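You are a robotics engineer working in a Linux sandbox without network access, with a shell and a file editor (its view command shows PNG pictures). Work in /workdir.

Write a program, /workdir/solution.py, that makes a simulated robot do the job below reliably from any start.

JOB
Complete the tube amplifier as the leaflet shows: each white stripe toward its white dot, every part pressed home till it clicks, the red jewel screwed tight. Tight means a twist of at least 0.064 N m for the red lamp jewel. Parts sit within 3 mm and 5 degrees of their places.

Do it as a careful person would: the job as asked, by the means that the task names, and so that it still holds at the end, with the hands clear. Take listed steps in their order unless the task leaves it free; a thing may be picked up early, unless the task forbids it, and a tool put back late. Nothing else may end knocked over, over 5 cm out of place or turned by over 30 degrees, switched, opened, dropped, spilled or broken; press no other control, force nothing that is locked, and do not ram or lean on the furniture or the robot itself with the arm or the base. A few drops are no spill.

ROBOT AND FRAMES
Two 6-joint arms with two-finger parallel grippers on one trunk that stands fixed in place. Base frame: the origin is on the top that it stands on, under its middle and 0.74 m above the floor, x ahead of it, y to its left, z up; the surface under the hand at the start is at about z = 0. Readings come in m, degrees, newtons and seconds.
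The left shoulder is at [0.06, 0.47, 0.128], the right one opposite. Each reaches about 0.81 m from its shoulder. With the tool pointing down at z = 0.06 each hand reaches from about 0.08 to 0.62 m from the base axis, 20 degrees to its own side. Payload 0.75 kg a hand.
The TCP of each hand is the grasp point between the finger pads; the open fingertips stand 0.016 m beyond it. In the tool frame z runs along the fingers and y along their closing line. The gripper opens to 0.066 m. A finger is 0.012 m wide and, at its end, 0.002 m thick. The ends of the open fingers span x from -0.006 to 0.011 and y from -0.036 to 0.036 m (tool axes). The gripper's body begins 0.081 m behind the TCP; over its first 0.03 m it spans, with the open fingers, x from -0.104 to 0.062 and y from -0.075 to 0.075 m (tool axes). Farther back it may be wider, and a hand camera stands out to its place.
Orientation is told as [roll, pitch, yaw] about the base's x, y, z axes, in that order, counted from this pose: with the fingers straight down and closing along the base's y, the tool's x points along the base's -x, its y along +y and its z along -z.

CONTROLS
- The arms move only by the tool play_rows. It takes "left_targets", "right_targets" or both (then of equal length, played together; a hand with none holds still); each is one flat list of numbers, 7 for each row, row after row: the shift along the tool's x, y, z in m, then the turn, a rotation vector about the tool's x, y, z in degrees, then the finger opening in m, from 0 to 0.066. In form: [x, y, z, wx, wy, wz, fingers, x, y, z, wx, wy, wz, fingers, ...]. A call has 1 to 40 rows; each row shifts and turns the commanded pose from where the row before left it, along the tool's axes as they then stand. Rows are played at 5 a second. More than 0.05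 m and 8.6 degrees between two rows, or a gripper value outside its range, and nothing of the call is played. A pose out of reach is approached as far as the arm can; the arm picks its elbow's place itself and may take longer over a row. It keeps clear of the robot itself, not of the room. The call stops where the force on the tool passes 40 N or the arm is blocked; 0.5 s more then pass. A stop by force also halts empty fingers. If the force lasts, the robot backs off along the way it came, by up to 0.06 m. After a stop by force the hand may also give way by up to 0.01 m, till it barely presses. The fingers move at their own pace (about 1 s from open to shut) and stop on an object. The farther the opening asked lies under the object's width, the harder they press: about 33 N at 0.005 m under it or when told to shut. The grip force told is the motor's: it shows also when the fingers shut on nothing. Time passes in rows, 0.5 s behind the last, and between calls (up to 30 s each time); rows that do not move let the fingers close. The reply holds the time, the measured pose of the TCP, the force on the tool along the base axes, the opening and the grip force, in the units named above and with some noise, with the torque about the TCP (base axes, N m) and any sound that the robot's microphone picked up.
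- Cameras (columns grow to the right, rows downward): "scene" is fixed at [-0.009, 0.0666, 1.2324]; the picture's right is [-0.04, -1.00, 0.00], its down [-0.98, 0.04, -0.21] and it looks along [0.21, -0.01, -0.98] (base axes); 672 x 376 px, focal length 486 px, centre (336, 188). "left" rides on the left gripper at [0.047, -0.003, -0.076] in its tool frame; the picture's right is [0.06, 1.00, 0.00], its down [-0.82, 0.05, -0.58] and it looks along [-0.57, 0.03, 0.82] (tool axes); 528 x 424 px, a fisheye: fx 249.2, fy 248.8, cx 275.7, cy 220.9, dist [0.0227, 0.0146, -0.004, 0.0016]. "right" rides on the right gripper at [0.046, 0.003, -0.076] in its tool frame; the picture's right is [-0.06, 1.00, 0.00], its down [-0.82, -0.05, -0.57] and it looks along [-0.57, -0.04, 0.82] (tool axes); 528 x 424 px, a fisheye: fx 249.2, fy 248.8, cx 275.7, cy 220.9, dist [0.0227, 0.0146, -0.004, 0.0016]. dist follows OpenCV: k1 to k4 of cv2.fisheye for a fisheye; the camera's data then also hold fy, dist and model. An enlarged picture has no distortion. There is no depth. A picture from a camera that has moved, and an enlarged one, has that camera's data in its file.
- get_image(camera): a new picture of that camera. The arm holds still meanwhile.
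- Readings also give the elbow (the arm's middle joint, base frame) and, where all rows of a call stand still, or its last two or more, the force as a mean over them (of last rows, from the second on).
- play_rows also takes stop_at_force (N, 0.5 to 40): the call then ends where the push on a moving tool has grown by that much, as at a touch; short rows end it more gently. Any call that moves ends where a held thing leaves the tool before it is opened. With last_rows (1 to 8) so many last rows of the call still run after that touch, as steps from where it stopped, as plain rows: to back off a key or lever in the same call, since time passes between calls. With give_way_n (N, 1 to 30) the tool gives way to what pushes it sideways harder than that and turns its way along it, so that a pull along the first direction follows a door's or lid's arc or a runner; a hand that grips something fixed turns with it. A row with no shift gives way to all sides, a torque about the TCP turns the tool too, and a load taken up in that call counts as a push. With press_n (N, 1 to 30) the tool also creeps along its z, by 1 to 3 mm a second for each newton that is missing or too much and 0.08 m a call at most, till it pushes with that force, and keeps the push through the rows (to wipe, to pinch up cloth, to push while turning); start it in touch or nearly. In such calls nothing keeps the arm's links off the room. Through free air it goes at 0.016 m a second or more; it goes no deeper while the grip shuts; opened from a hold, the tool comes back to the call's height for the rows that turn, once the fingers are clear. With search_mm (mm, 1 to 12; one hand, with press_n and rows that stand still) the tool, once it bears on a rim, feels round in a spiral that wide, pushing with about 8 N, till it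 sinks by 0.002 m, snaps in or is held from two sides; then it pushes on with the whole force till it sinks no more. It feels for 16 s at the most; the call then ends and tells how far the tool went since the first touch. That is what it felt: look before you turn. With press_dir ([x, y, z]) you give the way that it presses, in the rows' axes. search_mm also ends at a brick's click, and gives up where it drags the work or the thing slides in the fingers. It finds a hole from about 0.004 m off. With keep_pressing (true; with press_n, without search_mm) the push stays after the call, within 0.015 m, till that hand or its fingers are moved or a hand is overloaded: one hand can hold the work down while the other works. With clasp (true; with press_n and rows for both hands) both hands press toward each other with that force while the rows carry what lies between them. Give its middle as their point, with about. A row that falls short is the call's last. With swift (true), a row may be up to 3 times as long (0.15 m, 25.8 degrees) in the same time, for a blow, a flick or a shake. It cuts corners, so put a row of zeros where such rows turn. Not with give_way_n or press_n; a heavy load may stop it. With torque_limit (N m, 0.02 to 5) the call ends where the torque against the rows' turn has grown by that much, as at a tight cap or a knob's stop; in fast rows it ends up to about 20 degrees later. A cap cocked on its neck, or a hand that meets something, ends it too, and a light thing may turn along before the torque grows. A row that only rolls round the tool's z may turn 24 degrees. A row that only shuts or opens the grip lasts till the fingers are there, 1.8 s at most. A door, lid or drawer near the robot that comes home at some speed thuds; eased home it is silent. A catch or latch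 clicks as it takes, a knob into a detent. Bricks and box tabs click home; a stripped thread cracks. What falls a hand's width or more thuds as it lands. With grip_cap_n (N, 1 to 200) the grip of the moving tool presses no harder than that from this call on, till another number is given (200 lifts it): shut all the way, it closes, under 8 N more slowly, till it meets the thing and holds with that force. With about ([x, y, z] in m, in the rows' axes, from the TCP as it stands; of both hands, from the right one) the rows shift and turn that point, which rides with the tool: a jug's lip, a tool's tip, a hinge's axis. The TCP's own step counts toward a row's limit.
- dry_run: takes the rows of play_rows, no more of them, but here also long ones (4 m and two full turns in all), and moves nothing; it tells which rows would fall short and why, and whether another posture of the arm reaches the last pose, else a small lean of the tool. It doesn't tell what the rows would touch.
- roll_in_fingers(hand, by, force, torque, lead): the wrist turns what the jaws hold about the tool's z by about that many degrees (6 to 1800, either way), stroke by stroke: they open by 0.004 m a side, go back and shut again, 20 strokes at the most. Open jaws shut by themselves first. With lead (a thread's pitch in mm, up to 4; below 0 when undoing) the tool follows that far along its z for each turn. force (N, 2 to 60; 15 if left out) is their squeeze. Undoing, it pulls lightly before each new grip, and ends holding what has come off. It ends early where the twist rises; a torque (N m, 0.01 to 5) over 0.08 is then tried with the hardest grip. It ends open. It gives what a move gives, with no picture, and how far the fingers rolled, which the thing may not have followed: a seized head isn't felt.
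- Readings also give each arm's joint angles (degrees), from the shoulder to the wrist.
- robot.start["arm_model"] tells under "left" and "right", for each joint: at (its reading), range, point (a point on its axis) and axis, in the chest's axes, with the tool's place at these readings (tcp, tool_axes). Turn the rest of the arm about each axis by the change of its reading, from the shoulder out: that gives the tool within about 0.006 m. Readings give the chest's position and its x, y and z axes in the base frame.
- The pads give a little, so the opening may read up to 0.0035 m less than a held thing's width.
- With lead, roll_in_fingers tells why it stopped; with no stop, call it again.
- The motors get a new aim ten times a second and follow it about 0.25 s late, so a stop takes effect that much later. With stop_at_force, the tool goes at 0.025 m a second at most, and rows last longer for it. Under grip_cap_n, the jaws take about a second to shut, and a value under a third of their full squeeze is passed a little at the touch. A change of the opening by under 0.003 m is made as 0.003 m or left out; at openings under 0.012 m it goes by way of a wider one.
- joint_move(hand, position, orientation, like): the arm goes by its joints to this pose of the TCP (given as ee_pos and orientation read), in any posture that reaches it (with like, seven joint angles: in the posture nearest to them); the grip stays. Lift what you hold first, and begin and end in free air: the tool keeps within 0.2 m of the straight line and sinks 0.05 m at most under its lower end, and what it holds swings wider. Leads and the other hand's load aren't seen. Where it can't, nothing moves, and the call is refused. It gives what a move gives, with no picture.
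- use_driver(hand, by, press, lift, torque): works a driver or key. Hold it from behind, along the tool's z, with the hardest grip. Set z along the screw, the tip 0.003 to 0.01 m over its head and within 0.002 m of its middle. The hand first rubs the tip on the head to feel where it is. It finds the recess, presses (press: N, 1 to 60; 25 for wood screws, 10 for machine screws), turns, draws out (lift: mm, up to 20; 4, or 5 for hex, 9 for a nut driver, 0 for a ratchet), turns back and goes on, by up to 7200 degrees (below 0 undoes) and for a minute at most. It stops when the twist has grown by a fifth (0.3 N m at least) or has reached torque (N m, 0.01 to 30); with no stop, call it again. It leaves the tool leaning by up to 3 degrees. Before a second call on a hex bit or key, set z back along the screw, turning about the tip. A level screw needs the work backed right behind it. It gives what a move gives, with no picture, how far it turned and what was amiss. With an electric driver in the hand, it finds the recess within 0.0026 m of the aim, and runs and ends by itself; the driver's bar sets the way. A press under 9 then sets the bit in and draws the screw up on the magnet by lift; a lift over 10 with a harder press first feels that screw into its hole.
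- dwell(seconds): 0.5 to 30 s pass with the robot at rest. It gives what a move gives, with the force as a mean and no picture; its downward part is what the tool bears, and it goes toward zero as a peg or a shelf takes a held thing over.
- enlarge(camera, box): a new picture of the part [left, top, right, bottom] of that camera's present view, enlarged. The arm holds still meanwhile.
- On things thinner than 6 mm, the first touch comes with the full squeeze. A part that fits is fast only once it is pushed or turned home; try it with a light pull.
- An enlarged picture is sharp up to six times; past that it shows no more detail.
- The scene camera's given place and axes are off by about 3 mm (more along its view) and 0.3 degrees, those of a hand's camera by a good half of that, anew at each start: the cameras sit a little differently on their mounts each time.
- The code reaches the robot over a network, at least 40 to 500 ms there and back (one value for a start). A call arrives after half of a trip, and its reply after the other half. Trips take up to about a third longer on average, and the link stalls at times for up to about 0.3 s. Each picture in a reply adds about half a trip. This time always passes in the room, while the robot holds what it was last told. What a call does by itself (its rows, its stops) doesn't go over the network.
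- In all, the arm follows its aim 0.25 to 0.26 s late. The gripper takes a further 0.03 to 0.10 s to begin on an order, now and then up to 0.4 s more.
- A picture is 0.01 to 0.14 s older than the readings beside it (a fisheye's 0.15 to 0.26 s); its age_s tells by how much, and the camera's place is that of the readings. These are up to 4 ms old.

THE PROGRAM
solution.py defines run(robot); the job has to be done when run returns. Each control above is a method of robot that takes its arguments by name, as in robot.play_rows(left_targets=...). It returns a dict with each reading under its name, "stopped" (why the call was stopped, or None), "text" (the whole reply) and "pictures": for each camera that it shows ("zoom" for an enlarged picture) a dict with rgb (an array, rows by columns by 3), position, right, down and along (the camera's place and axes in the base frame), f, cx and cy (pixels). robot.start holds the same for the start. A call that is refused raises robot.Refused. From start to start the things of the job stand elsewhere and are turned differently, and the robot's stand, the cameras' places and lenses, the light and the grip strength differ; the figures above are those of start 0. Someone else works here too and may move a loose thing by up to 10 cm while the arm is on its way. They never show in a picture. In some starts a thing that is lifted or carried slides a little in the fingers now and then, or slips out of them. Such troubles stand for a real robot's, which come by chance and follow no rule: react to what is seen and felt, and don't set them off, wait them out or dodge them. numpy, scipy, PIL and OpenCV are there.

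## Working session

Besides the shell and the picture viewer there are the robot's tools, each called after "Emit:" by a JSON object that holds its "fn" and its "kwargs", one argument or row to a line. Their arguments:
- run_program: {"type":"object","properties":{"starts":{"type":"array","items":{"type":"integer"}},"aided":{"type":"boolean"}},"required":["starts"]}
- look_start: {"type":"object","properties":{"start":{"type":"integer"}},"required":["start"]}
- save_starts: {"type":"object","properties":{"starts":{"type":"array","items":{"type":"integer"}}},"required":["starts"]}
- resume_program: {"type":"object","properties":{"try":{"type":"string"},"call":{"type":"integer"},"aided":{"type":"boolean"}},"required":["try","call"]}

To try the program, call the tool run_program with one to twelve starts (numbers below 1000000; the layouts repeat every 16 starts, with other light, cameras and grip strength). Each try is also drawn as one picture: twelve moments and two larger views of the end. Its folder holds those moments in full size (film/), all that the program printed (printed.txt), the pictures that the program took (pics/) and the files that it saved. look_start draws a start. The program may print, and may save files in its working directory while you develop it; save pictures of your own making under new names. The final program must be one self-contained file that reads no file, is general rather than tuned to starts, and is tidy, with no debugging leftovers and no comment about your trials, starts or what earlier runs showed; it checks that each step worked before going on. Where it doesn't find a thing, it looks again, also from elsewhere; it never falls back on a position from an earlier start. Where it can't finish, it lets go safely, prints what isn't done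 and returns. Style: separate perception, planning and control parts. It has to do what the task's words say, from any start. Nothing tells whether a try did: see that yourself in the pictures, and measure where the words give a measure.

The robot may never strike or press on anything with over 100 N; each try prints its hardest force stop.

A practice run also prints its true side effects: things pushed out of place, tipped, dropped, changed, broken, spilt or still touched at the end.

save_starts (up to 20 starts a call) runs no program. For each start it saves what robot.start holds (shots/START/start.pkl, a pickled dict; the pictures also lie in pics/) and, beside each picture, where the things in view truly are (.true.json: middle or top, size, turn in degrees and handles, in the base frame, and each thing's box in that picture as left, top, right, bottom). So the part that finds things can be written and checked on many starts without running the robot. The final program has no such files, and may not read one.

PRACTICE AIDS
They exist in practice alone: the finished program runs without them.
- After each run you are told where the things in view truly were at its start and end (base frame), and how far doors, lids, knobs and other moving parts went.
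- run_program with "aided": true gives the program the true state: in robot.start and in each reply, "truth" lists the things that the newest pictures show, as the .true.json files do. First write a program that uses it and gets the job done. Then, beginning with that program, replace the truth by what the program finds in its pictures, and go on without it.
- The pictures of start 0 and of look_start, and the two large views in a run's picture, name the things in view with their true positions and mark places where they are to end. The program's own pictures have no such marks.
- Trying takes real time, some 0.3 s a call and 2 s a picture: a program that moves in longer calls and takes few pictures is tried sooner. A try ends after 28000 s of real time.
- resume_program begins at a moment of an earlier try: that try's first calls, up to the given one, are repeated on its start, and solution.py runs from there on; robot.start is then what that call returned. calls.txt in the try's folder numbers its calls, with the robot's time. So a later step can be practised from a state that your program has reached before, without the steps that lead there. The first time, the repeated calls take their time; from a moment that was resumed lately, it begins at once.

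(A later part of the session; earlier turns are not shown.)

```bash
cd /workdir; cat src/s7_arm.py src/s8_observe.py
```

```text
# ======================================================================================
# Control: one arm
# ======================================================================================

COMPLIANCE = np.array([0.105, 0.105, 0.1, 0.7, 0.5, 0.7])  # degrees for each N m
FRICTION_LAG = np.array([0.27, 0.65, 0.45, 0.25, 0.3, 0.35])
NEAR_ENOUGH = np.array([0.025, 0.025, 0.03, 0.07, 0.05, 0.15])
CHASSIS_GUESS = (0.35, 0.03)


class Lost(Failed):
    """A part is not where it was taken to be; `place` is where it was last."""

    def __init__(self, message, last_place):
        super().__init__(message)
        self.place = last_place


class Arm:
    """Moves one arm to true poses in spite of its sag, friction and joint errors."""

    def __init__(self, robot, name, readings):
        self.robot, self.name, self.readings = robot, name, readings
        shoulder = np.add(readings["arm_model"][name]["point"][1], readings["chest position"])
        mount = inverse(self.read_pose()) @ picture_pose(readings["pictures"][name])
        self.kin = Kinematics(name, shoulder, mount, CHASSIS_GUESS)
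        self.lens = View(readings["pictures"][name], np.eye(4))
        self.trim, self.opening, self.held, self.grip = np.zeros(6), WIDE_OPEN, None, None
        self.command, self.adrift, self.at_rest = self.resting_command(), True, False

    # ---- state

    def value(self, key):
        return self.readings[f"{self.name}_{key}"]

    def read_pose(self):
        turn = Rotation.from_euler("xyz", self.value("orientation"), degrees=True).as_matrix()
        return frame(turn @ TOOL_DOWN, self.value("ee_pos"))

    def joints(self):
        coarse, fine = np.delete(self.value("joint angles"), 2), self.kin.backward(self.read_pose())
        return fine if np.abs(fine - coarse).max() < 0.5 else coarse

    def pose(self):
        return self.kin.correction(self.joints()) @ self.read_pose()

    def gap(self):
        return round(float(self.value("finger_gap")), 3)

    def hold(self, part):
        """Note that the part, at its present pose, rides with the tool."""
        self.held, self.grip = part, inverse(self.pose()) @ part.pose

    def carried(self):
        self.held.pose = self.pose() @ self.grip
        return self.held

    def cargo(self):
        return part_balls(self.held.kind, self.grip) if self.held else np.zeros((0, 4))

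    def balls(self):
        return np.r_[hand_balls(self.gap()), self.cargo()]

    def solids(self, loaded=True):
        return arm_solids(self.kin, self.joints(), self.gap()) + (self.carried().solids() if loaded and self.held else [])

    # ---- talking to the robot

    def call(self, control, **arguments):
        reply = getattr(self.robot, control)(**arguments)
        self.readings.update(reply)
        self.at_rest = False
        if reply["stopped"]:
            self.command, self.adrift = self.resting_command(), True
        if self.held and self.opening == 0 and self.gap() < 0.6 * self.held.kind.width:
            part, self.held = self.carried(), None
            raise Lost(f"the {part.kind.name} slipped out of the fingers", part.middle)
        return reply

    def play(self, commands, **options):
        """Play commanded poses as rows."""
        for first in range(0, len(commands), 40):
            rows = []
            for command in commands[first:first + 40]:
                step = inverse(self.command) @ command
                rows += [*place(step), *np.degrees(rot_vector(axes(step))), self.opening]
                self.command = command
            reply = self.call("play_rows", **{self.name + "_targets": [float(v) for v in rows]}, **options)
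            if reply["stopped"]:
                break
        return reply

    def anchor(self):
        """Make the commanded pose known exactly again."""
        command = self.resting_command()
        angles = Rotation.from_matrix(axes(command) @ TOOL_DOWN).as_euler("xyz", degrees=True)
        reply = self.call("joint_move", hand=self.name, position=place(command).tolist(),
                          orientation=angles.tolist(), like=np.insert(self.joints(), 2, 0).tolist())
        if not reply["stopped"]:
            self.command, self.adrift = command, False

    def set_fingers(self, opening):
        if opening != self.opening:
            self.opening = opening
            for _ in range(3):
                self.play([self.command])
                if self.value("finger_force") > 5 if opening == 0 else abs(self.gap() - opening) < 0.0035:
                    break

    # ---- moving

    def aim(self, joints):
        """The commanded joint angles at which the arm hangs at these readings."""
        return joints - COMPLIANCE * self.kin.gravity_torques(joints) + self.trim

    def resting_command(self):
        return self.kin.forward(self.aim(self.joints()))

    def commands_through(self, aims):
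        """Commanded poses that lead through commanded joint angles, linear in the joints."""
        here, commands = self.kin.backward(self.command), []
        for goal in aims:
            count = int(np.abs(goal - here).max() / 20) + 1
            while True:
                poses = np.r_[[commands[-1] if commands else self.command],
                              self.kin.forward(np.linspace(here, goal, count + 1)[1:])]
                shifts, turns = pose_gap(poses[:-1], poses[1:])
                excess = max(shifts.max() / 0.045, turns.max() / rad(8.3))
                if excess <= 1:
                    break
                count = max(count + 1, int(count * excess))
            here, commands = goal, commands + list(poses[1:])
        return commands

    def follow(self, waypoints, free=True):
        """Go through joint readings, leading each joint by its friction. In free air, what is
        left over at the end corrects the next moves."""
        aims, reached = [], self.joints()
        for joints in waypoints:
            way = np.sign(joints - reached) * (np.abs(joints - reached) > NEAR_ENOUGH)
            aims.append(self.aim(joints) + FRICTION_LAG * way)
            reached = np.where(way, joints, reached)
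        reply = self.play(self.commands_through(aims))
        if reply["stopped"] and free:
            raise Failed(f"the {self.name} arm was stopped: {reply['stopped']}")
        if free:
            self.trim = np.clip(self.trim + 0.3 * np.abs(way) * (reached - self.joints()), -0.8, 0.8)
        return reply

    def glide(self, pose, step=0.012, free=True):
        """Go to a pose in a straight line."""
        joints = self.kin.joints_for(straight_line(self.pose(), pose, step))
        if self.kin.room(joints).min() < -4 or np.abs(np.diff(np.r_[[self.joints()], joints], axis=0)).max() > 40:
            raise Failed(f"the {self.name} arm cannot go straight on")
        return self.follow(joints, free)

    def miss(self, pose):
        """How far the fingertips and the ends of the held part are from where this pose puts them."""
        points = np.r_[[[0, 0.015, FINGER_TIP], [0, -0.015, FINGER_TIP]], self.cargo()[:, :3]]
        return length(transform(self.pose(), points) - transform(pose, points)).max()

    def settle(self, pose, tolerance, tries=4):
        """Creep up on a nearby pose; every move ends a little differently."""
        for _ in range(tries):
            if self.miss(pose) > tolerance:
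                self.glide(pose)

    def push(self, joints, force):
        """Lean from these joint angles so that the TCP bears on its support with a force vector."""
        levers = (place(self.kin.true_pose(joints + 0.01 * np.eye(6))) - place(self.kin.true_pose(joints))) / rad(0.01)
        lead = 2.3 * COMPLIANCE * (levers @ force)
        aim = self.aim(joints) + lead + np.clip(lead, -FRICTION_LAG, FRICTION_LAG)
        return self.play(self.commands_through(np.linspace(self.kin.backward(self.command), aim, 3)[1:]))

    def relax(self):
        """Stop bearing on anything."""
        self.play(self.commands_through([self.aim(self.joints())]))

    # ---- pictures

    def picture(self, box=None):
        if not self.at_rest:
            self.call("dwell", seconds=0.5)
            self.at_rest = True
        if box is None:
            picture = self.robot.get_image(camera=self.name)["pictures"][self.name]
        else:
            picture = self.robot.enlarge(camera=self.name, box=[int(v) for v in box])["pictures"]["zoom"]
        return View(picture, self.kin.camera_pose(self.joints(), picture_pose(picture)))

    def eye(self):
        return place(self.pose() @ self.kin.camera_in_tool())

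    def close_up(self, points, margin=12):
        """An enlarged picture that takes in the given points."""
        pixels = self.lens.project(points, self.pose() @ self.kin.camera_in_tool())
        half = np.clip(np.ptp(pixels, axis=0).max() / 2 + margin, 44, 150)
        middle = np.clip((pixels.min(0) + pixels.max(0)) / 2, half, self.lens.size - half)
        return self.picture([*(middle - half), *(middle + half)])


# ======================================================================================
# Control: both arms in the scene
# ======================================================================================

class Cell:
    """Takes the arms from place to place without touching anything."""

    def __init__(self, robot):
        readings = dict(robot.start)
        self.robot, self.arms = robot, [Arm(robot, name, readings) for name in SIDES]
        self.scene = Scene([TABLE] + CHASSIS + FITTINGS + BOARD)
        self.planner = Planner(self.scene, self.arms)
        self.other = self.planner.other

    def travel_to_joints(self, arm, goal):
        """Go to joint angles, with the other arm making way if need be."""
        for _ in range(3):
            if arm.adrift:
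                with suppress(self.robot.Refused):
                    arm.anchor()
            route = self.planner.path(arm, goal)
            if route is None and not self.parked(self.other(arm)) and goal is not PARKED:
                self.park(self.other(arm))
                route = self.planner.path(arm, goal)
            if route is None:
                raise Failed(f"there is no free way for the {arm.name} arm")
            arm.follow(np.repeat(route, 2, 0)[:-1])
            if np.abs(arm.joints() - goal).max() < 2.5:
                return
            arm.adrift = True
        raise Failed(f"the {arm.name} arm does not get to its place")

    def travel(self, arm, pose):
        self.travel_to_joints(arm, arm.kin.joints_for(pose))

    @staticmethod
    def parked(arm):
        return np.abs(arm.joints() - PARKED).max() < 3

    def park(self, arm):
        if not self.parked(arm):
            self.travel_to_joints(arm, PARKED)

    def make_way(self, arm, *poses):
        """Park the other arm if it stands near where this one is to go."""
        other = self.other(arm)
        if self.planner.gaps(arm, np.stack(poses)[None], arm.balls(), other.solids())[0] < 0.025:
            self.park(other)


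# ======================================================================================
# Control: moving the cameras to see
# ======================================================================================

# Views of the chassis: the hand's yaw, tilt and lean in degrees, its distance, and the y it looks at.
CALIBRATION_VIEWS = [(0, -15, 0, 0.24, 0.08), (50, -10, 0, 0.22, 0.1), (100, -25, 10, 0.24, 0.03),
                     (-40, -10, 25, 0.24, 0.1), (40, -35, -25, 0.26, 0.08), (0, 15, 0, 0.22, 0.12),
                     (90, -55, 0, 0.27, 0.0), (20, -50, 20, 0.24, -0.02)]
# Arcs round the shoulder from which the table is surveyed: radius, the hand's tilt and yaw, headings.
SURVEY_ARCS = [(0.18, 0, 0, (-50, 0, 48, 95)), (0.31, 0, 0, (88, 55, 15, -25)),
               (0.41, 3, 0, (-5, 22, 50, 76)), (0.54, 20, 168, (68, 47, 26))]
SURVEY_BOXES = [(106, 0, 276, 170), (276, 0, 446, 170)]
ENOUGH_MARKS, CLEAR_STRIPE, BETWEEN_ARMS = 110, 0.3, 1.5 * MM


def calibration_poses(kin):
    for yaw, tilt, lean, distance, y in CALIBRATION_VIEWS:
        rotation = rot_z(kin.side * rad(yaw)) @ rot_y(rad(tilt)) @ rot_x(kin.side * rad(lean)) @ TOOL_DOWN
        eye = [-0.03, -kin.side * y, DECK] - rotation @ [-0.3, 0, 0.95] * distance
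        yield frame(rotation, eye - rotation @ place(kin.mount))


def survey_poses(kin, swing):
    for radius, tilt, yaw, headings in SURVEY_ARCS:
        for heading in headings:
            turn = rot_z(kin.side * rad(heading + swing))
            rotation = turn @ rot_y(-rad(tilt)) @ rot_z(kin.side * rad(yaw)) @ TOOL_DOWN
            eye = kin.true_shoulder * [1, 1, 0] + turn @ [radius, 0, 0.35]
            yield frame(rotation, eye - rotation @ place(kin.mount))


def area_round(point, reach):
    return np.clip([point[:2] - reach, point[:2] + reach], *TABLE_AREA)


def centred_in_fingers(kind, grip):
    """The pose in the tool frame that a part takes when the flat pads shut on it."""
    axis, middle = pointing(grip) * [1, 0, 1], transform(grip, kind.middle) * [1, 0, 1]
    rotation = axes_from(axis, axes(grip)[:, 0])
    return frame(rotation, middle - rotation @ kind.middle)


class Observer:
    """Takes pictures and keeps the scene up to date."""

    def __init__(self, cell):
        self.cell, self.scene, self.planner = cell, cell.scene, cell.planner

    def calibrate(self, arm):
        """Find the chassis, and fit the arm's errors to views of it from several sides."""
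        kin = arm.kin
        for y in (0.16, 0.06, 0.22):
            self.cell.travel(arm, frame(TOOL_DOWN, (-0.08, -kin.side * y, 0.27)))
            if self.sight_chassis(arm, (0.1, 0.22), rad(np.arange(-16, 17, 4)), 6):
                break
        else:
            raise Failed("the chassis was not found")
        for pose in calibration_poses(kin):
            if kin.room(kin.joints_for(pose)) > 0:
                self.cell.travel(arm, pose)
                self.sight_chassis(arm, (0.016, 0.016), rad([-3, 0, 3]), 2)
        self.cell.park(arm)
        if len(kin.sightings) < 5:
            raise Failed("the chassis showed in too few pictures")

    @staticmethod
    def sight_chassis(arm, reach, turns, count):
        view = arm.picture()
        fits = [fit_chassis(view, pose) for pose in [view.pose] + search_chassis(view, reach, turns)[:count]]
        pose, weights, met = max(fits, key=lambda fit: fit[2])
        if met >= ENOUGH_MARKS:
            arm.kin.learn(arm.joints(), view.read_pose, pose, weights)
        return met >= ENOUGH_MARKS

    # ---- the table

    def tour(self, area, swing):
        """Take each arm in turn to the places from which the area shows."""
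        spots = np.c_[grid(*np.linspace(*area, 4).T * 0.6 + area.mean(0)[:, None] * 0.4), np.zeros(16)]
        for arm in self.cell.arms:
            self.cell.park(arm)
        for arm in self.cell.arms:
            for pose in survey_poses(arm.kin, swing):
                pixels = arm.lens.project(spots, pose @ arm.kin.mount)
                useful = area is TABLE_AREA or within(np.array([SURVEY_BOXES[0][:2], SURVEY_BOXES[1][2:]]), pixels).any()
                if useful and self.planner.can_stand(arm, pose):
                    self.cell.travel(arm, pose)
                    yield arm
            self.cell.park(arm)

    def first_survey(self):
        """Find the parts, and whatever else stands on the table."""
        self.scene.fixed += stand_solids([arm.kin for arm in self.cell.arms])
        views, votes = [], 0
        for arm in self.tour(TABLE_AREA, 0):
            views += [arm.picture(box) for box in SURVEY_BOXES]
            first = arm.picture()
            arm.play([arm.command @ frame(position=(0, 0.035, 0))])
            votes = votes + filled_voxels(first, arm.picture())
        self.scene.obstacles = find_obstacles(votes, self.scene.fixed)
        self.list_parts(views, TABLE_AREA)

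    def survey(self, area=TABLE_AREA, swing=0):
        self.list_parts([arm.picture(box) for arm in self.tour(area, swing) for box in SURVEY_BOXES], area)

    def list_parts(self, views, area):
        scene = self.scene
        scene.loose = [part for part in scene.loose if not within(area, part.middle)]
        elsewhere = scene.loose + scene.seated + [arm.held for arm in self.cell.arms if arm.held]
        wanted = KIT - Counter(part.kind for part in elsewhere)
        for view in views:
            view.blinds = CHASSIS + [solid for part in scene.seated for solid in part.solids()]
        for part in find_parts(views, wanted, scene.solids(tight=True), area):
            part.pose = come_to_rest(part, views_of(part.middle, views))
            part.note_stripe(views_of(part.middle, views), CLEAR_STRIPE)
            scene.loose.append(part)

    # ---- single parts

    def close_up(self, arm, part, slack=0.0):
        """A picture of the part that knows what stands in front of it."""
        corners = np.concatenate([solid.corners for solid in part.solids()])
        view = arm.close_up(corners)
        blinds = self.scene.solids(part) + [s for each in self.cell.arms for s in each.solids(loaded=False)]
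        view.blinds = [solid for solid in solids_between(blinds, corners, view.eye)
                       if solid.distance(np.stack([view.eye, part.middle])).min() > 0.002
                       and solid.high[2] > corners[:, 2].min() + 0.003]
        view.slack = slack
        return view

    def confirm(self, arm, part):
        """Check from close by that a loose part lies where it was seen, and refine its pose."""
        views = [self.close_up(arm, part)]
        score, pose = best_fit(part.kind, [part.pose, end_for_end(part.kind, part.pose)], views, 4 * MM,
                               doubt(np.eye(3), (1.5, 1.5, 10), (5, 5, 0.7)), shape_score)
        if score < 0.36 or length(transform(pose, part.kind.middle) - part.middle) > 0.008:
            return False
        part.pose = pose
        part.note_stripe(views, CLEAR_STRIPE)
        return True

    def measure_held(self, arm, clarity=CLEAR_STRIPE):
        """Find how the held part sits in the fingers. Returns its pose as the other hand sees it."""
        arm.grip = centred_in_fingers(arm.held.kind, arm.grip)
        part = arm.carried()
        views = [self.close_up(arm, part), self.close_up(self.cell.other(arm), part, BETWEEN_ARMS)]
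        tool = arm.pose()
        spread = doubt(axes(tool), (1.0, 8, 1.0), (4, 0.6, 4))
        guesses = [part.pose, end_for_end(part.kind, part.pose)]
        score, pose = best_fit(part.kind, guesses, views, 4 * MM, spread, shape_score)
        if score < SURE_SCORE or surprise(part.kind, pose, part.pose, spread) > 1:
            guesses += [tool @ frame(rot_y(turn), (x, 0, z)) @ arm.grip
                        for turn, x, z in grid(rad([-20, -8, 0, 8, 20]), (-0.005, 0.005), (-0.003, 0.008))]
            score, pose = best_fit(part.kind, guesses, views, 5 * MM, spread, shape_score)
        if score < 0.25:
            raise Failed(f"the {part.kind.name} does not show clearly in the fingers")
        part.pose = pose
        part.note_stripe(views, clarity)
        arm.hold(part)
        return as_seen_in(views[1], part.kind, part.pose)

    def measure_at_rest(self, part, arm):
        """Refine the pose of a part that was just let go. Returns how well it showed."""
        views = [self.close_up(arm, part), self.close_up(self.cell.other(arm), part, BETWEEN_ARMS)]
        score, part.pose = best_fit(part.kind, [part.pose], views, 3 * MM, score=shape_score)
        part.note_stripe(views, CLEAR_STRIPE)
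        return score
```

```bash
cd /workdir; cat src/s9_steps.py; cat dev/devtools.py
```

```text
# ======================================================================================
# Control: the steps of the assembly
# ======================================================================================

ATTEMPTS, GOOD_SEATING, POOR_SEATING = 9, 3.0, 5.0
PRESS_FORCES = (14, 20, 25, 29, 33, 36)


def clicked(reply):
    return any(sound in line for line in reply["text"].splitlines() if "heard" in line for sound in ("snap", "click"))


class Assembler:
    """Takes the parts home one by one, and checks each step."""

    def __init__(self, cell, observer):
        self.cell, self.observer, self.scene, self.planner = cell, observer, cell.scene, cell.planner

    def fill(self, seat):
        """Fit a part to the seat, starting over where a step fails."""
        for attempt in range(ATTEMPTS):
            try:
                arm = next((arm for arm in self.cell.arms if arm.held), None) or self.take(seat, attempt)
                self.insert(self.regrasp_for(arm, seat), seat)
                return True
            except Lost as error:
                print(f"{seat.kind.name}: {error}")
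                self.observer.survey(area_round(error.place, 0.14))
            except (Failed, self.cell.robot.Refused) as error:
                print(f"{seat.kind.name}: {error}")
        return False

    # ---- picking up

    def choose(self, seat):
        """The loose part that is best to take for the seat, and the move to take it."""
        parts = [part for part in self.scene.loose if part.kind is seat.kind]
        for tight in (False, True):
            moves = [(self.planner.pick(arm, part, seat, tight), part) for part in parts for arm in self.cell.arms]
            moves = [(move, part) for move, part in moves if move]
            if moves:
                return min(moves, key=lambda item: item[0].cost + 3 * item[1].misses - 4 * min(item[1].score, SURE_SCORE))
        raise Failed(f"no {seat.kind.name} was seen where a hand can take it")

    def take(self, seat, attempt):
        """Look at a loose part from close by, pick it up and return the arm that holds it."""
        move, part = self.choose(seat)
        arm = move.arm
        for _ in range(2):
            self.cell.make_way(arm, move.pose, backed_off(move.pose, APPROACH))
            arm.set_fingers(move.opening)
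            self.cell.travel(arm, backed_off(move.pose, APPROACH))
            if not self.observer.confirm(arm, part):
                raise Lost(f"the {part.kind.name} is not where it was seen", part.middle)
            move = self.planner.pick(arm, part, seat) or self.planner.pick(arm, part, seat, tight=True) or move
            shift, turn = pose_gap(backed_off(move.pose, APPROACH), arm.pose())
            if shift < 0.02 and turn < rad(16):
                break
        else:
            self.cell.travel(arm, backed_off(move.pose, APPROACH))
        arm.set_fingers(move.opening)
        self.close_on(arm, part, move.pose)
        self.scene.loose.remove(part)
        arm.glide(shifted(arm.pose(), UP * 0.02), 0.007)
        arm.glide(backed_off(move.pose, APPROACH))
        return arm

    def close_on(self, arm, part, pose):
        """Slide the open fingers round a part and shut them."""
        arm.glide(backed_off(pose, 0.035))
        arm.settle(backed_off(pose, 0.035), 1.5 * MM, 2)
        arm.glide(backed_off(pose, 0.003), 0.008, free=False)
        if arm.miss(backed_off(pose, 0.003)) < 4 * MM:
            arm.glide(pose, free=False)
        opening, miss = arm.opening, arm.miss(pose)
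        if miss < 4 * MM:
            arm.set_fingers(0.0)
            if -4.5 * MM < arm.gap() - part.kind.width < 3.5 * MM:
                arm.hold(part)
                arm.grip = centred_in_fingers(part.kind, arm.grip)
                return
        arm.set_fingers(opening)
        arm.glide(backed_off(pose, APPROACH))
        raise Lost(f"the fingers did not get round the {part.kind.name}", part.middle)

    # ---- changing the grasp

    def regrasp_for(self, arm, seat):
        """Pass the part on or set it down till a hand holds it so that it can go home."""
        for _ in range(5):
            move = self.planner.seating(arm, seat)
            if move and move.cost < GOOD_SEATING:
                return arm
            moves = self.planner.handover(arm, seat)
            if move and move.cost < (moves[0].cost if moves else POOR_SEATING):
                return arm
            if moves:
                arm = self.hand_over(*moves)
            else:
                self.put_down(arm)
                arm = self.take(seat, 0)
        raise Failed(f"no way was found to hold the {seat.kind.name} for its seat")

    def hand_over(self, give, take):
        giver, taker = give.arm, take.arm
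        grasp = inverse(give.pose @ giver.grip) @ take.pose
        self.cell.make_way(giver, give.pose)
        self.cell.travel(giver, give.pose)
        taker.set_fingers(take.opening)
        self.cell.travel(taker, backed_off(giver.carried().pose @ grasp, APPROACH))
        before = giver.carried().pose
        seen, part = self.observer.measure_held(giver), giver.held
        if pointing(seen) @ pointing(before) < 0.9:
            return giver
        part.pose = seen
        unrolled = frame(axes_from(pointing(part.pose), axes(before)[:, 0]), place(part.pose))
        try:
            self.close_on(taker, part, unrolled @ grasp)
        except Lost as error:
            raise Failed(error)
        giver.held = None
        giver.set_fingers(open_for(part.kind))
        giver.glide(backed_off(giver.pose(), APPROACH))
        self.observer.measure_held(taker)
        return taker

    def put_down(self, arm):
        move = self.planner.put_down(arm)
        if move is None:
            raise Failed(f"there is no free place for the {arm.held.kind.name}")
        self.cell.make_way(arm, move.pose)
        self.cell.travel(arm, shifted(move.pose, 0.03 * UP))
        arm.glide(shifted(move.pose, -0.001 * UP), 0.006, free=False)
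        self.scene.loose.append(self.let_go(arm, move.opening, APPROACH))

    @staticmethod
    def let_go(arm, opening, distance):
        part, arm.held = arm.carried(), None
        arm.set_fingers(opening)
        arm.glide(backed_off(arm.pose(), distance), 0.008)
        return part

    # ---- seating

    def line_up(self, arm, seat):
        """Hold the part over its seat, upright and with the stripe toward the dot, as the other hand sees it."""
        spotter, part, watching = self.cell.other(arm), arm.held, False
        for look in range(8):
            move = self.planner.seating(arm, seat)
            if move is None:
                raise Failed(f"the {part.kind.name} cannot go home in this grasp")
            arm.carried().roll_to(arm.pose() @ inverse(move.pose) @ seat.pose)
            arm.hold(part)
            hover = shifted(move.pose, UP * (seat.entry + HOVER))
            if arm.miss(hover) > 0.01:
                if not watching:
                    self.cell.make_way(arm, hover)
                self.cell.travel(arm, hover)
            arm.settle(hover, 1.5 * MM, 2)
            if not watching or self.cell.parked(spotter):
                view = self.planner.watch(spotter, arm)
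                if view is None:
                    raise Failed("the other hand cannot get a view of the seat")
                spotter.set_fingers(WIDE_OPEN)
                self.cell.travel(spotter, view.pose)
                watching = True
            before = arm.grip
            self.observer.measure_held(arm, CLEAR_STRIPE - 0.03 * max(0, look - 3))
            shift, turn = pose_gap(before, arm.grip)
            if (part.roll_known or part.kind.stripe is None) and shift < 4 * MM and turn < rad(12):
                return
        raise Failed(f"the stripe of the {part.kind.name} was not found")

    def insert(self, arm, seat):
        self.line_up(arm, seat)
        if seat.kind is JEWEL:
            return self.screw_on(arm, seat)
        home = seat.pose @ inverse(arm.grip)
        self.lower(arm, seat, home)
        if not self.press(arm):
            raise Failed(f"the {seat.kind.name} did not click")
        part = self.let_go(arm, open_for(seat.kind, 0.01), 0.045)
        self.scene.seated.append(part)
        self.observer.measure_at_rest(part, arm)

    def lower(self, arm, seat, home):
        """Lower the part into its seat till it rests just short of home."""
        def height():
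            return place(arm.pose())[2] - place(home)[2]

        mouth = shifted(home, UP * (seat.entry + 0.002))
        arm.glide(shifted(mouth, UP * 0.002), 0.005)
        arm.settle(mouth, 0.5 * MM, 6)
        arm.glide(shifted(home, -0.001 * UP), 0.003 if seat.entry < 0.02 else 0.006, free=False)
        if height() > 3.5 * MM:
            arm.push(arm.kin.joints_for(shifted(home, UP * height())), -8 * UP)
        if height() > 3.5 * MM:
            arm.glide(shifted(home, UP * (seat.entry + HOVER)), 0.005, free=False)
            raise Failed(f"the {seat.kind.name} did not go into its seat")

    @staticmethod
    def press(arm):
        """Push down harder and harder till the part clicks."""
        joints, home = arm.joints(), False
        for force in PRESS_FORCES:
            reply = arm.push(joints, -force * UP)
            home = clicked(reply)
            if home or reply["stopped"]:
                break
        arm.relax()
        return home

    def screw_on(self, arm, seat):
        raise Failed("not yet")


import pickle, time, os, sys
np.set_printoptions(precision=4, suppress=True, linewidth=200)
def dump(name, obj):
    pickle.dump(obj, open(name + '.pkl', 'wb'))
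def vstate(v):
    return {k:x for k,x in v.__dict__.items() if k not in ("edges","blinds")}
def vload(d):
    v = View.__new__(View); v.blinds=list(CHASSIS); v.__dict__.update(d); return v
def start_no(): return int(os.getcwd().split('start')[-1].split('_')[0])
def dtruth(robot,r=None):
    t=(r or robot.start)['truth']; C=np.array([x for x in robot.start['truth'] if 'chassis' in x['name']][0]['centre'])*[1,1,0]
    return [(x['name'],np.array(x['centre'])-C,x['yaw'],x['tilt']) for x in t]
def cube(p,r): return np.asarray(p)+r*np.r_[np.eye(3),-np.eye(3)]
def centred(v,p,half,n=396,xhint=None,ticks=0.01):
    A=axes_from(p-v.eye,v.pose[:3,0] if xhint is None else xhint); g=(np.arange(n)+.5)/n*2*half-half
    im=sample(v.rgb,v.project(p+g[None,:,None]*A[:,0]+g[:,None,None]*A[:,1])).copy()
    for t in np.arange(-int(half/ticks),int(half/ticks)+1)*ticks:
        k=int((t+half)/2/half*n)
        if 0<=k<n: im[:6 if abs(t)>1e-9 else 12,k]=(255,255,0); im[k,:6 if abs(t)>1e-9 else 12]=(255,255,0)
    return im
def show(tag,a,r=None):
    r=r or a.reading
    extra=[l for l in r['text'].split('\n') if not l.startswith(('left_','right_','chest','t:','left joints','right joints'))]
    print(tag,'t',r['t'],'p',a.pose()[:3,3]*1000,'F',a.value('force'),'Tq',a.value('ft_torque'),'gap',a.value('finger_gap'),a.value('finger_force'),r['stopped'],extra)
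KK={k.name:k for k in KIT}
LOG=None; SHOTS=[]; NCALL=[0]; CELL_=[None]
def log(*a):
    global LOG
    if LOG is None: LOG=open('log.txt','a')
    print(*a,file=LOG,flush=True)
def now(): return CELL_[0].arms[0].readings['t'] if CELL_[0] else 0
def mm(x): return '['+' '.join('%.1f'%(v*1e3) for v in x)+']'
def deg(x): return '['+' '.join('%.1f'%v for v in np.degrees(x))+']'
def doverlay(v,k,pose,n=300,text=''):
    c=transform(pose,k.middle); half=max(k.height*0.62,2*k.radius*0.9)
    A=axes_from(c-v.eye,v.pose[:3,0]); im=centred(v,c,half,n)
    P=part_edges(k,pose,v.eye,3*MM)[0]; P=P[~hidden(v.blinds,P,v.eye,.0005)]
    for Q,col in ((P,(0,255,0)),)+(((transform(pose,k.stripe[:,::-1]@np.array([[1,0,0],[0,0,1.]])),(255,0,255)),) if k.stripe is not None else ()):
        l=(Q-v.eye)@A; uv=(l[:,:2]/l[:,2:]*length(c-v.eye)+half)/2/half*n-.5
        for u in uv: cv2.circle(im,(int(u[0]*16),int(u[1]*16)),9 if col[0]==0 else 28,col,-1,cv2.LINE_AA,4)
    cv2.putText(im,text,(8,n-6),0,0.42,(255,255,0),1,cv2.LINE_AA)
    return im
def instrument(robot):
    """Wrap the classes with logging."""
    class Counted:
        Refused=robot.Refused; start=robot.start
        def __getattr__(s,name):
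            def f(**k):
                NCALL[0]+=1
                return getattr(robot,name)(**k)
            return f
    call=Arm.call
    def logged_call(self,control,**k):
        try: return call(self,control,**k)
        finally:
            r=self.readings; extra=[l for l in r['text'].split('\n') if not l.startswith(('left_','right_','chest','t:','left joints','right joints','truth'))]
            n=len(k.get(self.name+'_targets',[]))//7
            log('    #%d t%.1f %s %s%s p%s F%s T%s gap %.1f/%.0f %s'%(NCALL[0],r['t'],self.name[0],control[:4],n or '',mm(place(self.pose())),self.value('force'),self.value('ft_torque'),self.value('finger_gap')*1e3,self.value('finger_force'),' | '.join(extra)[:420]))
    Arm.call=logged_call
    views=[]
    cu=Observer.close_up
    def close_up(self,arm,part,*a):
        v=cu(self,arm,part,*a); views.append(v); return v
    Observer.close_up=close_up
    def watch(name,get):
        o=getattr(Observer,name)
        def g(self,*a,**k):
            views.clear(); part=get(*a); before=(a[0].carried() if name=='measure_held' else part).pose.copy(); r='EXC'; c=time.process_time()
            try:
                r=o(self,*a,**k); return r
            finally:
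                sc=[shape_score(part.kind,part.pose,[v]) for v in views]
                st=[find_stripe(part.kind,part.pose,v) for v in views] if part.kind.stripe is not None else []
                t=' grip %s axis %s'%(mm(transform(a[0].grip,part.kind.middle)),deg(pointing(a[0].grip)[:2])) if name=='measure_held' else ' at %s axis %s roll %.1f'%(mm(place(part.pose)),deg(pointing(part.pose)[:2]),np.degrees(wrap(np.arctan2(part.pose[1,0],part.pose[0,0])-np.pi)))
                log('  %s@%d %s r=%s score %s moved %s turn %s%s known %d stripes %s cpu %.1f'%(name,NCALL[0],part.kind.name,'ok' if isinstance(r,np.ndarray) else str(r)[:5],np.round(sc,2),mm(part.middle-transform(before,part.kind.middle)),deg(rot_vector(axes(part.pose)@axes(before).T)),t,part.roll_known,['%.0f:%.2f'%(np.degrees(wrap(s[0])),s[1]) for s in st],time.process_time()-c))
                os.makedirs('ov',exist_ok=True)
                if views:
                    cv2.imwrite('ov/%04d.jpg'%NCALL[0],np.hstack([doverlay(v,part.kind,part.pose,text='%d %s %.2f'%(NCALL[0],name[-4:],s)) for v,s in zip(views,sc)])[...,::-1])
                    dump('ov/%04d'%NCALL[0],dict(kind=part.kind.name,before=before,after=part.pose,name=name,tool=a[0].pose() if name!='measure_at_rest' else None,views=[(dict(vstate(v),rgb=cv2.imencode('.png',v.rgb)[1]),[(s.corners,s.planes) for s in v.blinds]) for v in views]))
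        setattr(Observer,name,g)
    watch('confirm',lambda arm,part:part); watch('measure_held',lambda arm,*a:arm.held); watch('measure_at_rest',lambda part,arms:part)
    def trace(cls,name,fmt=lambda *a:''):
        o=getattr(cls,name); static=isinstance(cls.__dict__[name],staticmethod)
        def g(*a,**k):
            log('%s@%d t%.0f %s'%(name.upper(),NCALL[0],now(),fmt(*(a if static else a[1:]))))
            try: return o(*a,**k)
            except Exception as e:
                if not getattr(e,'logged',0): log('!! %s@%d %s: %s'%(name,NCALL[0],type(e).__name__,e)); e.logged=1
                raise
        setattr(cls,name,staticmethod(g) if static else g)
    trace(Assembler,'fill',lambda s:'%d %s'%(SEATS.index(s),s.kind.name))
    trace(Assembler,'close_on',lambda arm,part,pose:'%s tilt %.0f at %s q%s'%(arm.name,np.degrees(grasp_tilt(inverse(part.pose)@pose)),mm(place(pose)),arm.kin.joints_for(pose).round()))
    trace(Assembler,'hand_over',lambda g,t:'cost %.1f'%g.cost)
    for n in ('take','put_down','line_up','press','screw_on','regrasp_for'): trace(Assembler,n)
    trace(Assembler,'lower',lambda arm,seat,*a:'tilt %.1f q%s'%(np.degrees(grasp_tilt(arm.grip)),arm.joints().round()))
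    trace(Observer,'survey',lambda *a:str(a))
    return Counted()
def save_state(cell,name):
    P=lambda p:None if p is None else dict(p.__dict__,kind=p.kind.name)
    dump(name,dict(arms={a.name:dict(kin=(a.kin.errors,a.kin.mount,a.kin.shoulder),held=P(a.held),lens=vstate(a.lens),**{k:getattr(a,k) for k in ('trim','opening','grip','command','adrift')}) for a in cell.arms},
        readings={k:v for k,v in cell.arms[0].readings.items() if k not in ('pictures','truth')},
        obstacles=[(s.corners,s.planes) for s in cell.scene.obstacles],loose=[P(p) for p in cell.scene.loose],seated=[P(p) for p in cell.scene.seated],ncall=NCALL[0]))
def load_state(robot,name):
    D=pickle.load(open(name,'rb')); P=lambda d:None if d is None else Part(**dict(d,kind=KK[d['kind']]))
    first=pickle.load(open('/workdir/shots/0/start.pkl','rb'))
    robot.start=dict(D['readings'],pictures=first['pictures']); cell=Cell(robot); NCALL[0]=D['ncall']
    for a in cell.arms:
        d=dict(D['arms'][a.name]); e,a.kin.mount,a.kin.shoulder=d.pop('kin'); a.kin._set_errors(e); a.held=P(d.pop('held')); a.lens=vload(d.pop('lens')); a.__dict__.update(d)
    cell.scene.fixed+=stand_solids([a.kin for a in cell.arms]); cell.scene.obstacles=[Solid(*s) for s in D['obstacles']]
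    cell.scene.loose=[P(p) for p in D['loose']]; cell.scene.seated=[P(p) for p in D['seated']]
    CELL_[0]=cell
    return cell
def cached_cell(robot):
    s=start_no(); cell=CELL_[0]=Cell(robot)
    cal=pickle.load(open(f'/workdir/dev/kin/{s}.pkl','rb'))
    for a in cell.arms:
        e,a.kin.sightings,a.kin.mount=cal[a.name]; a.kin._set_errors(e)
    cell.scene.fixed+=stand_solids([a.kin for a in cell.arms])
    O,L=pickle.load(open(f'/workdir/data/scene{s}.pkl','rb'))
    cell.scene.obstacles=[Solid(*o) for o in O]; cell.scene.loose=[Part(**dict(d,kind=KK[d['kind']])) for d in L]
    for a in cell.arms: cell.park(a)
    return cell
```

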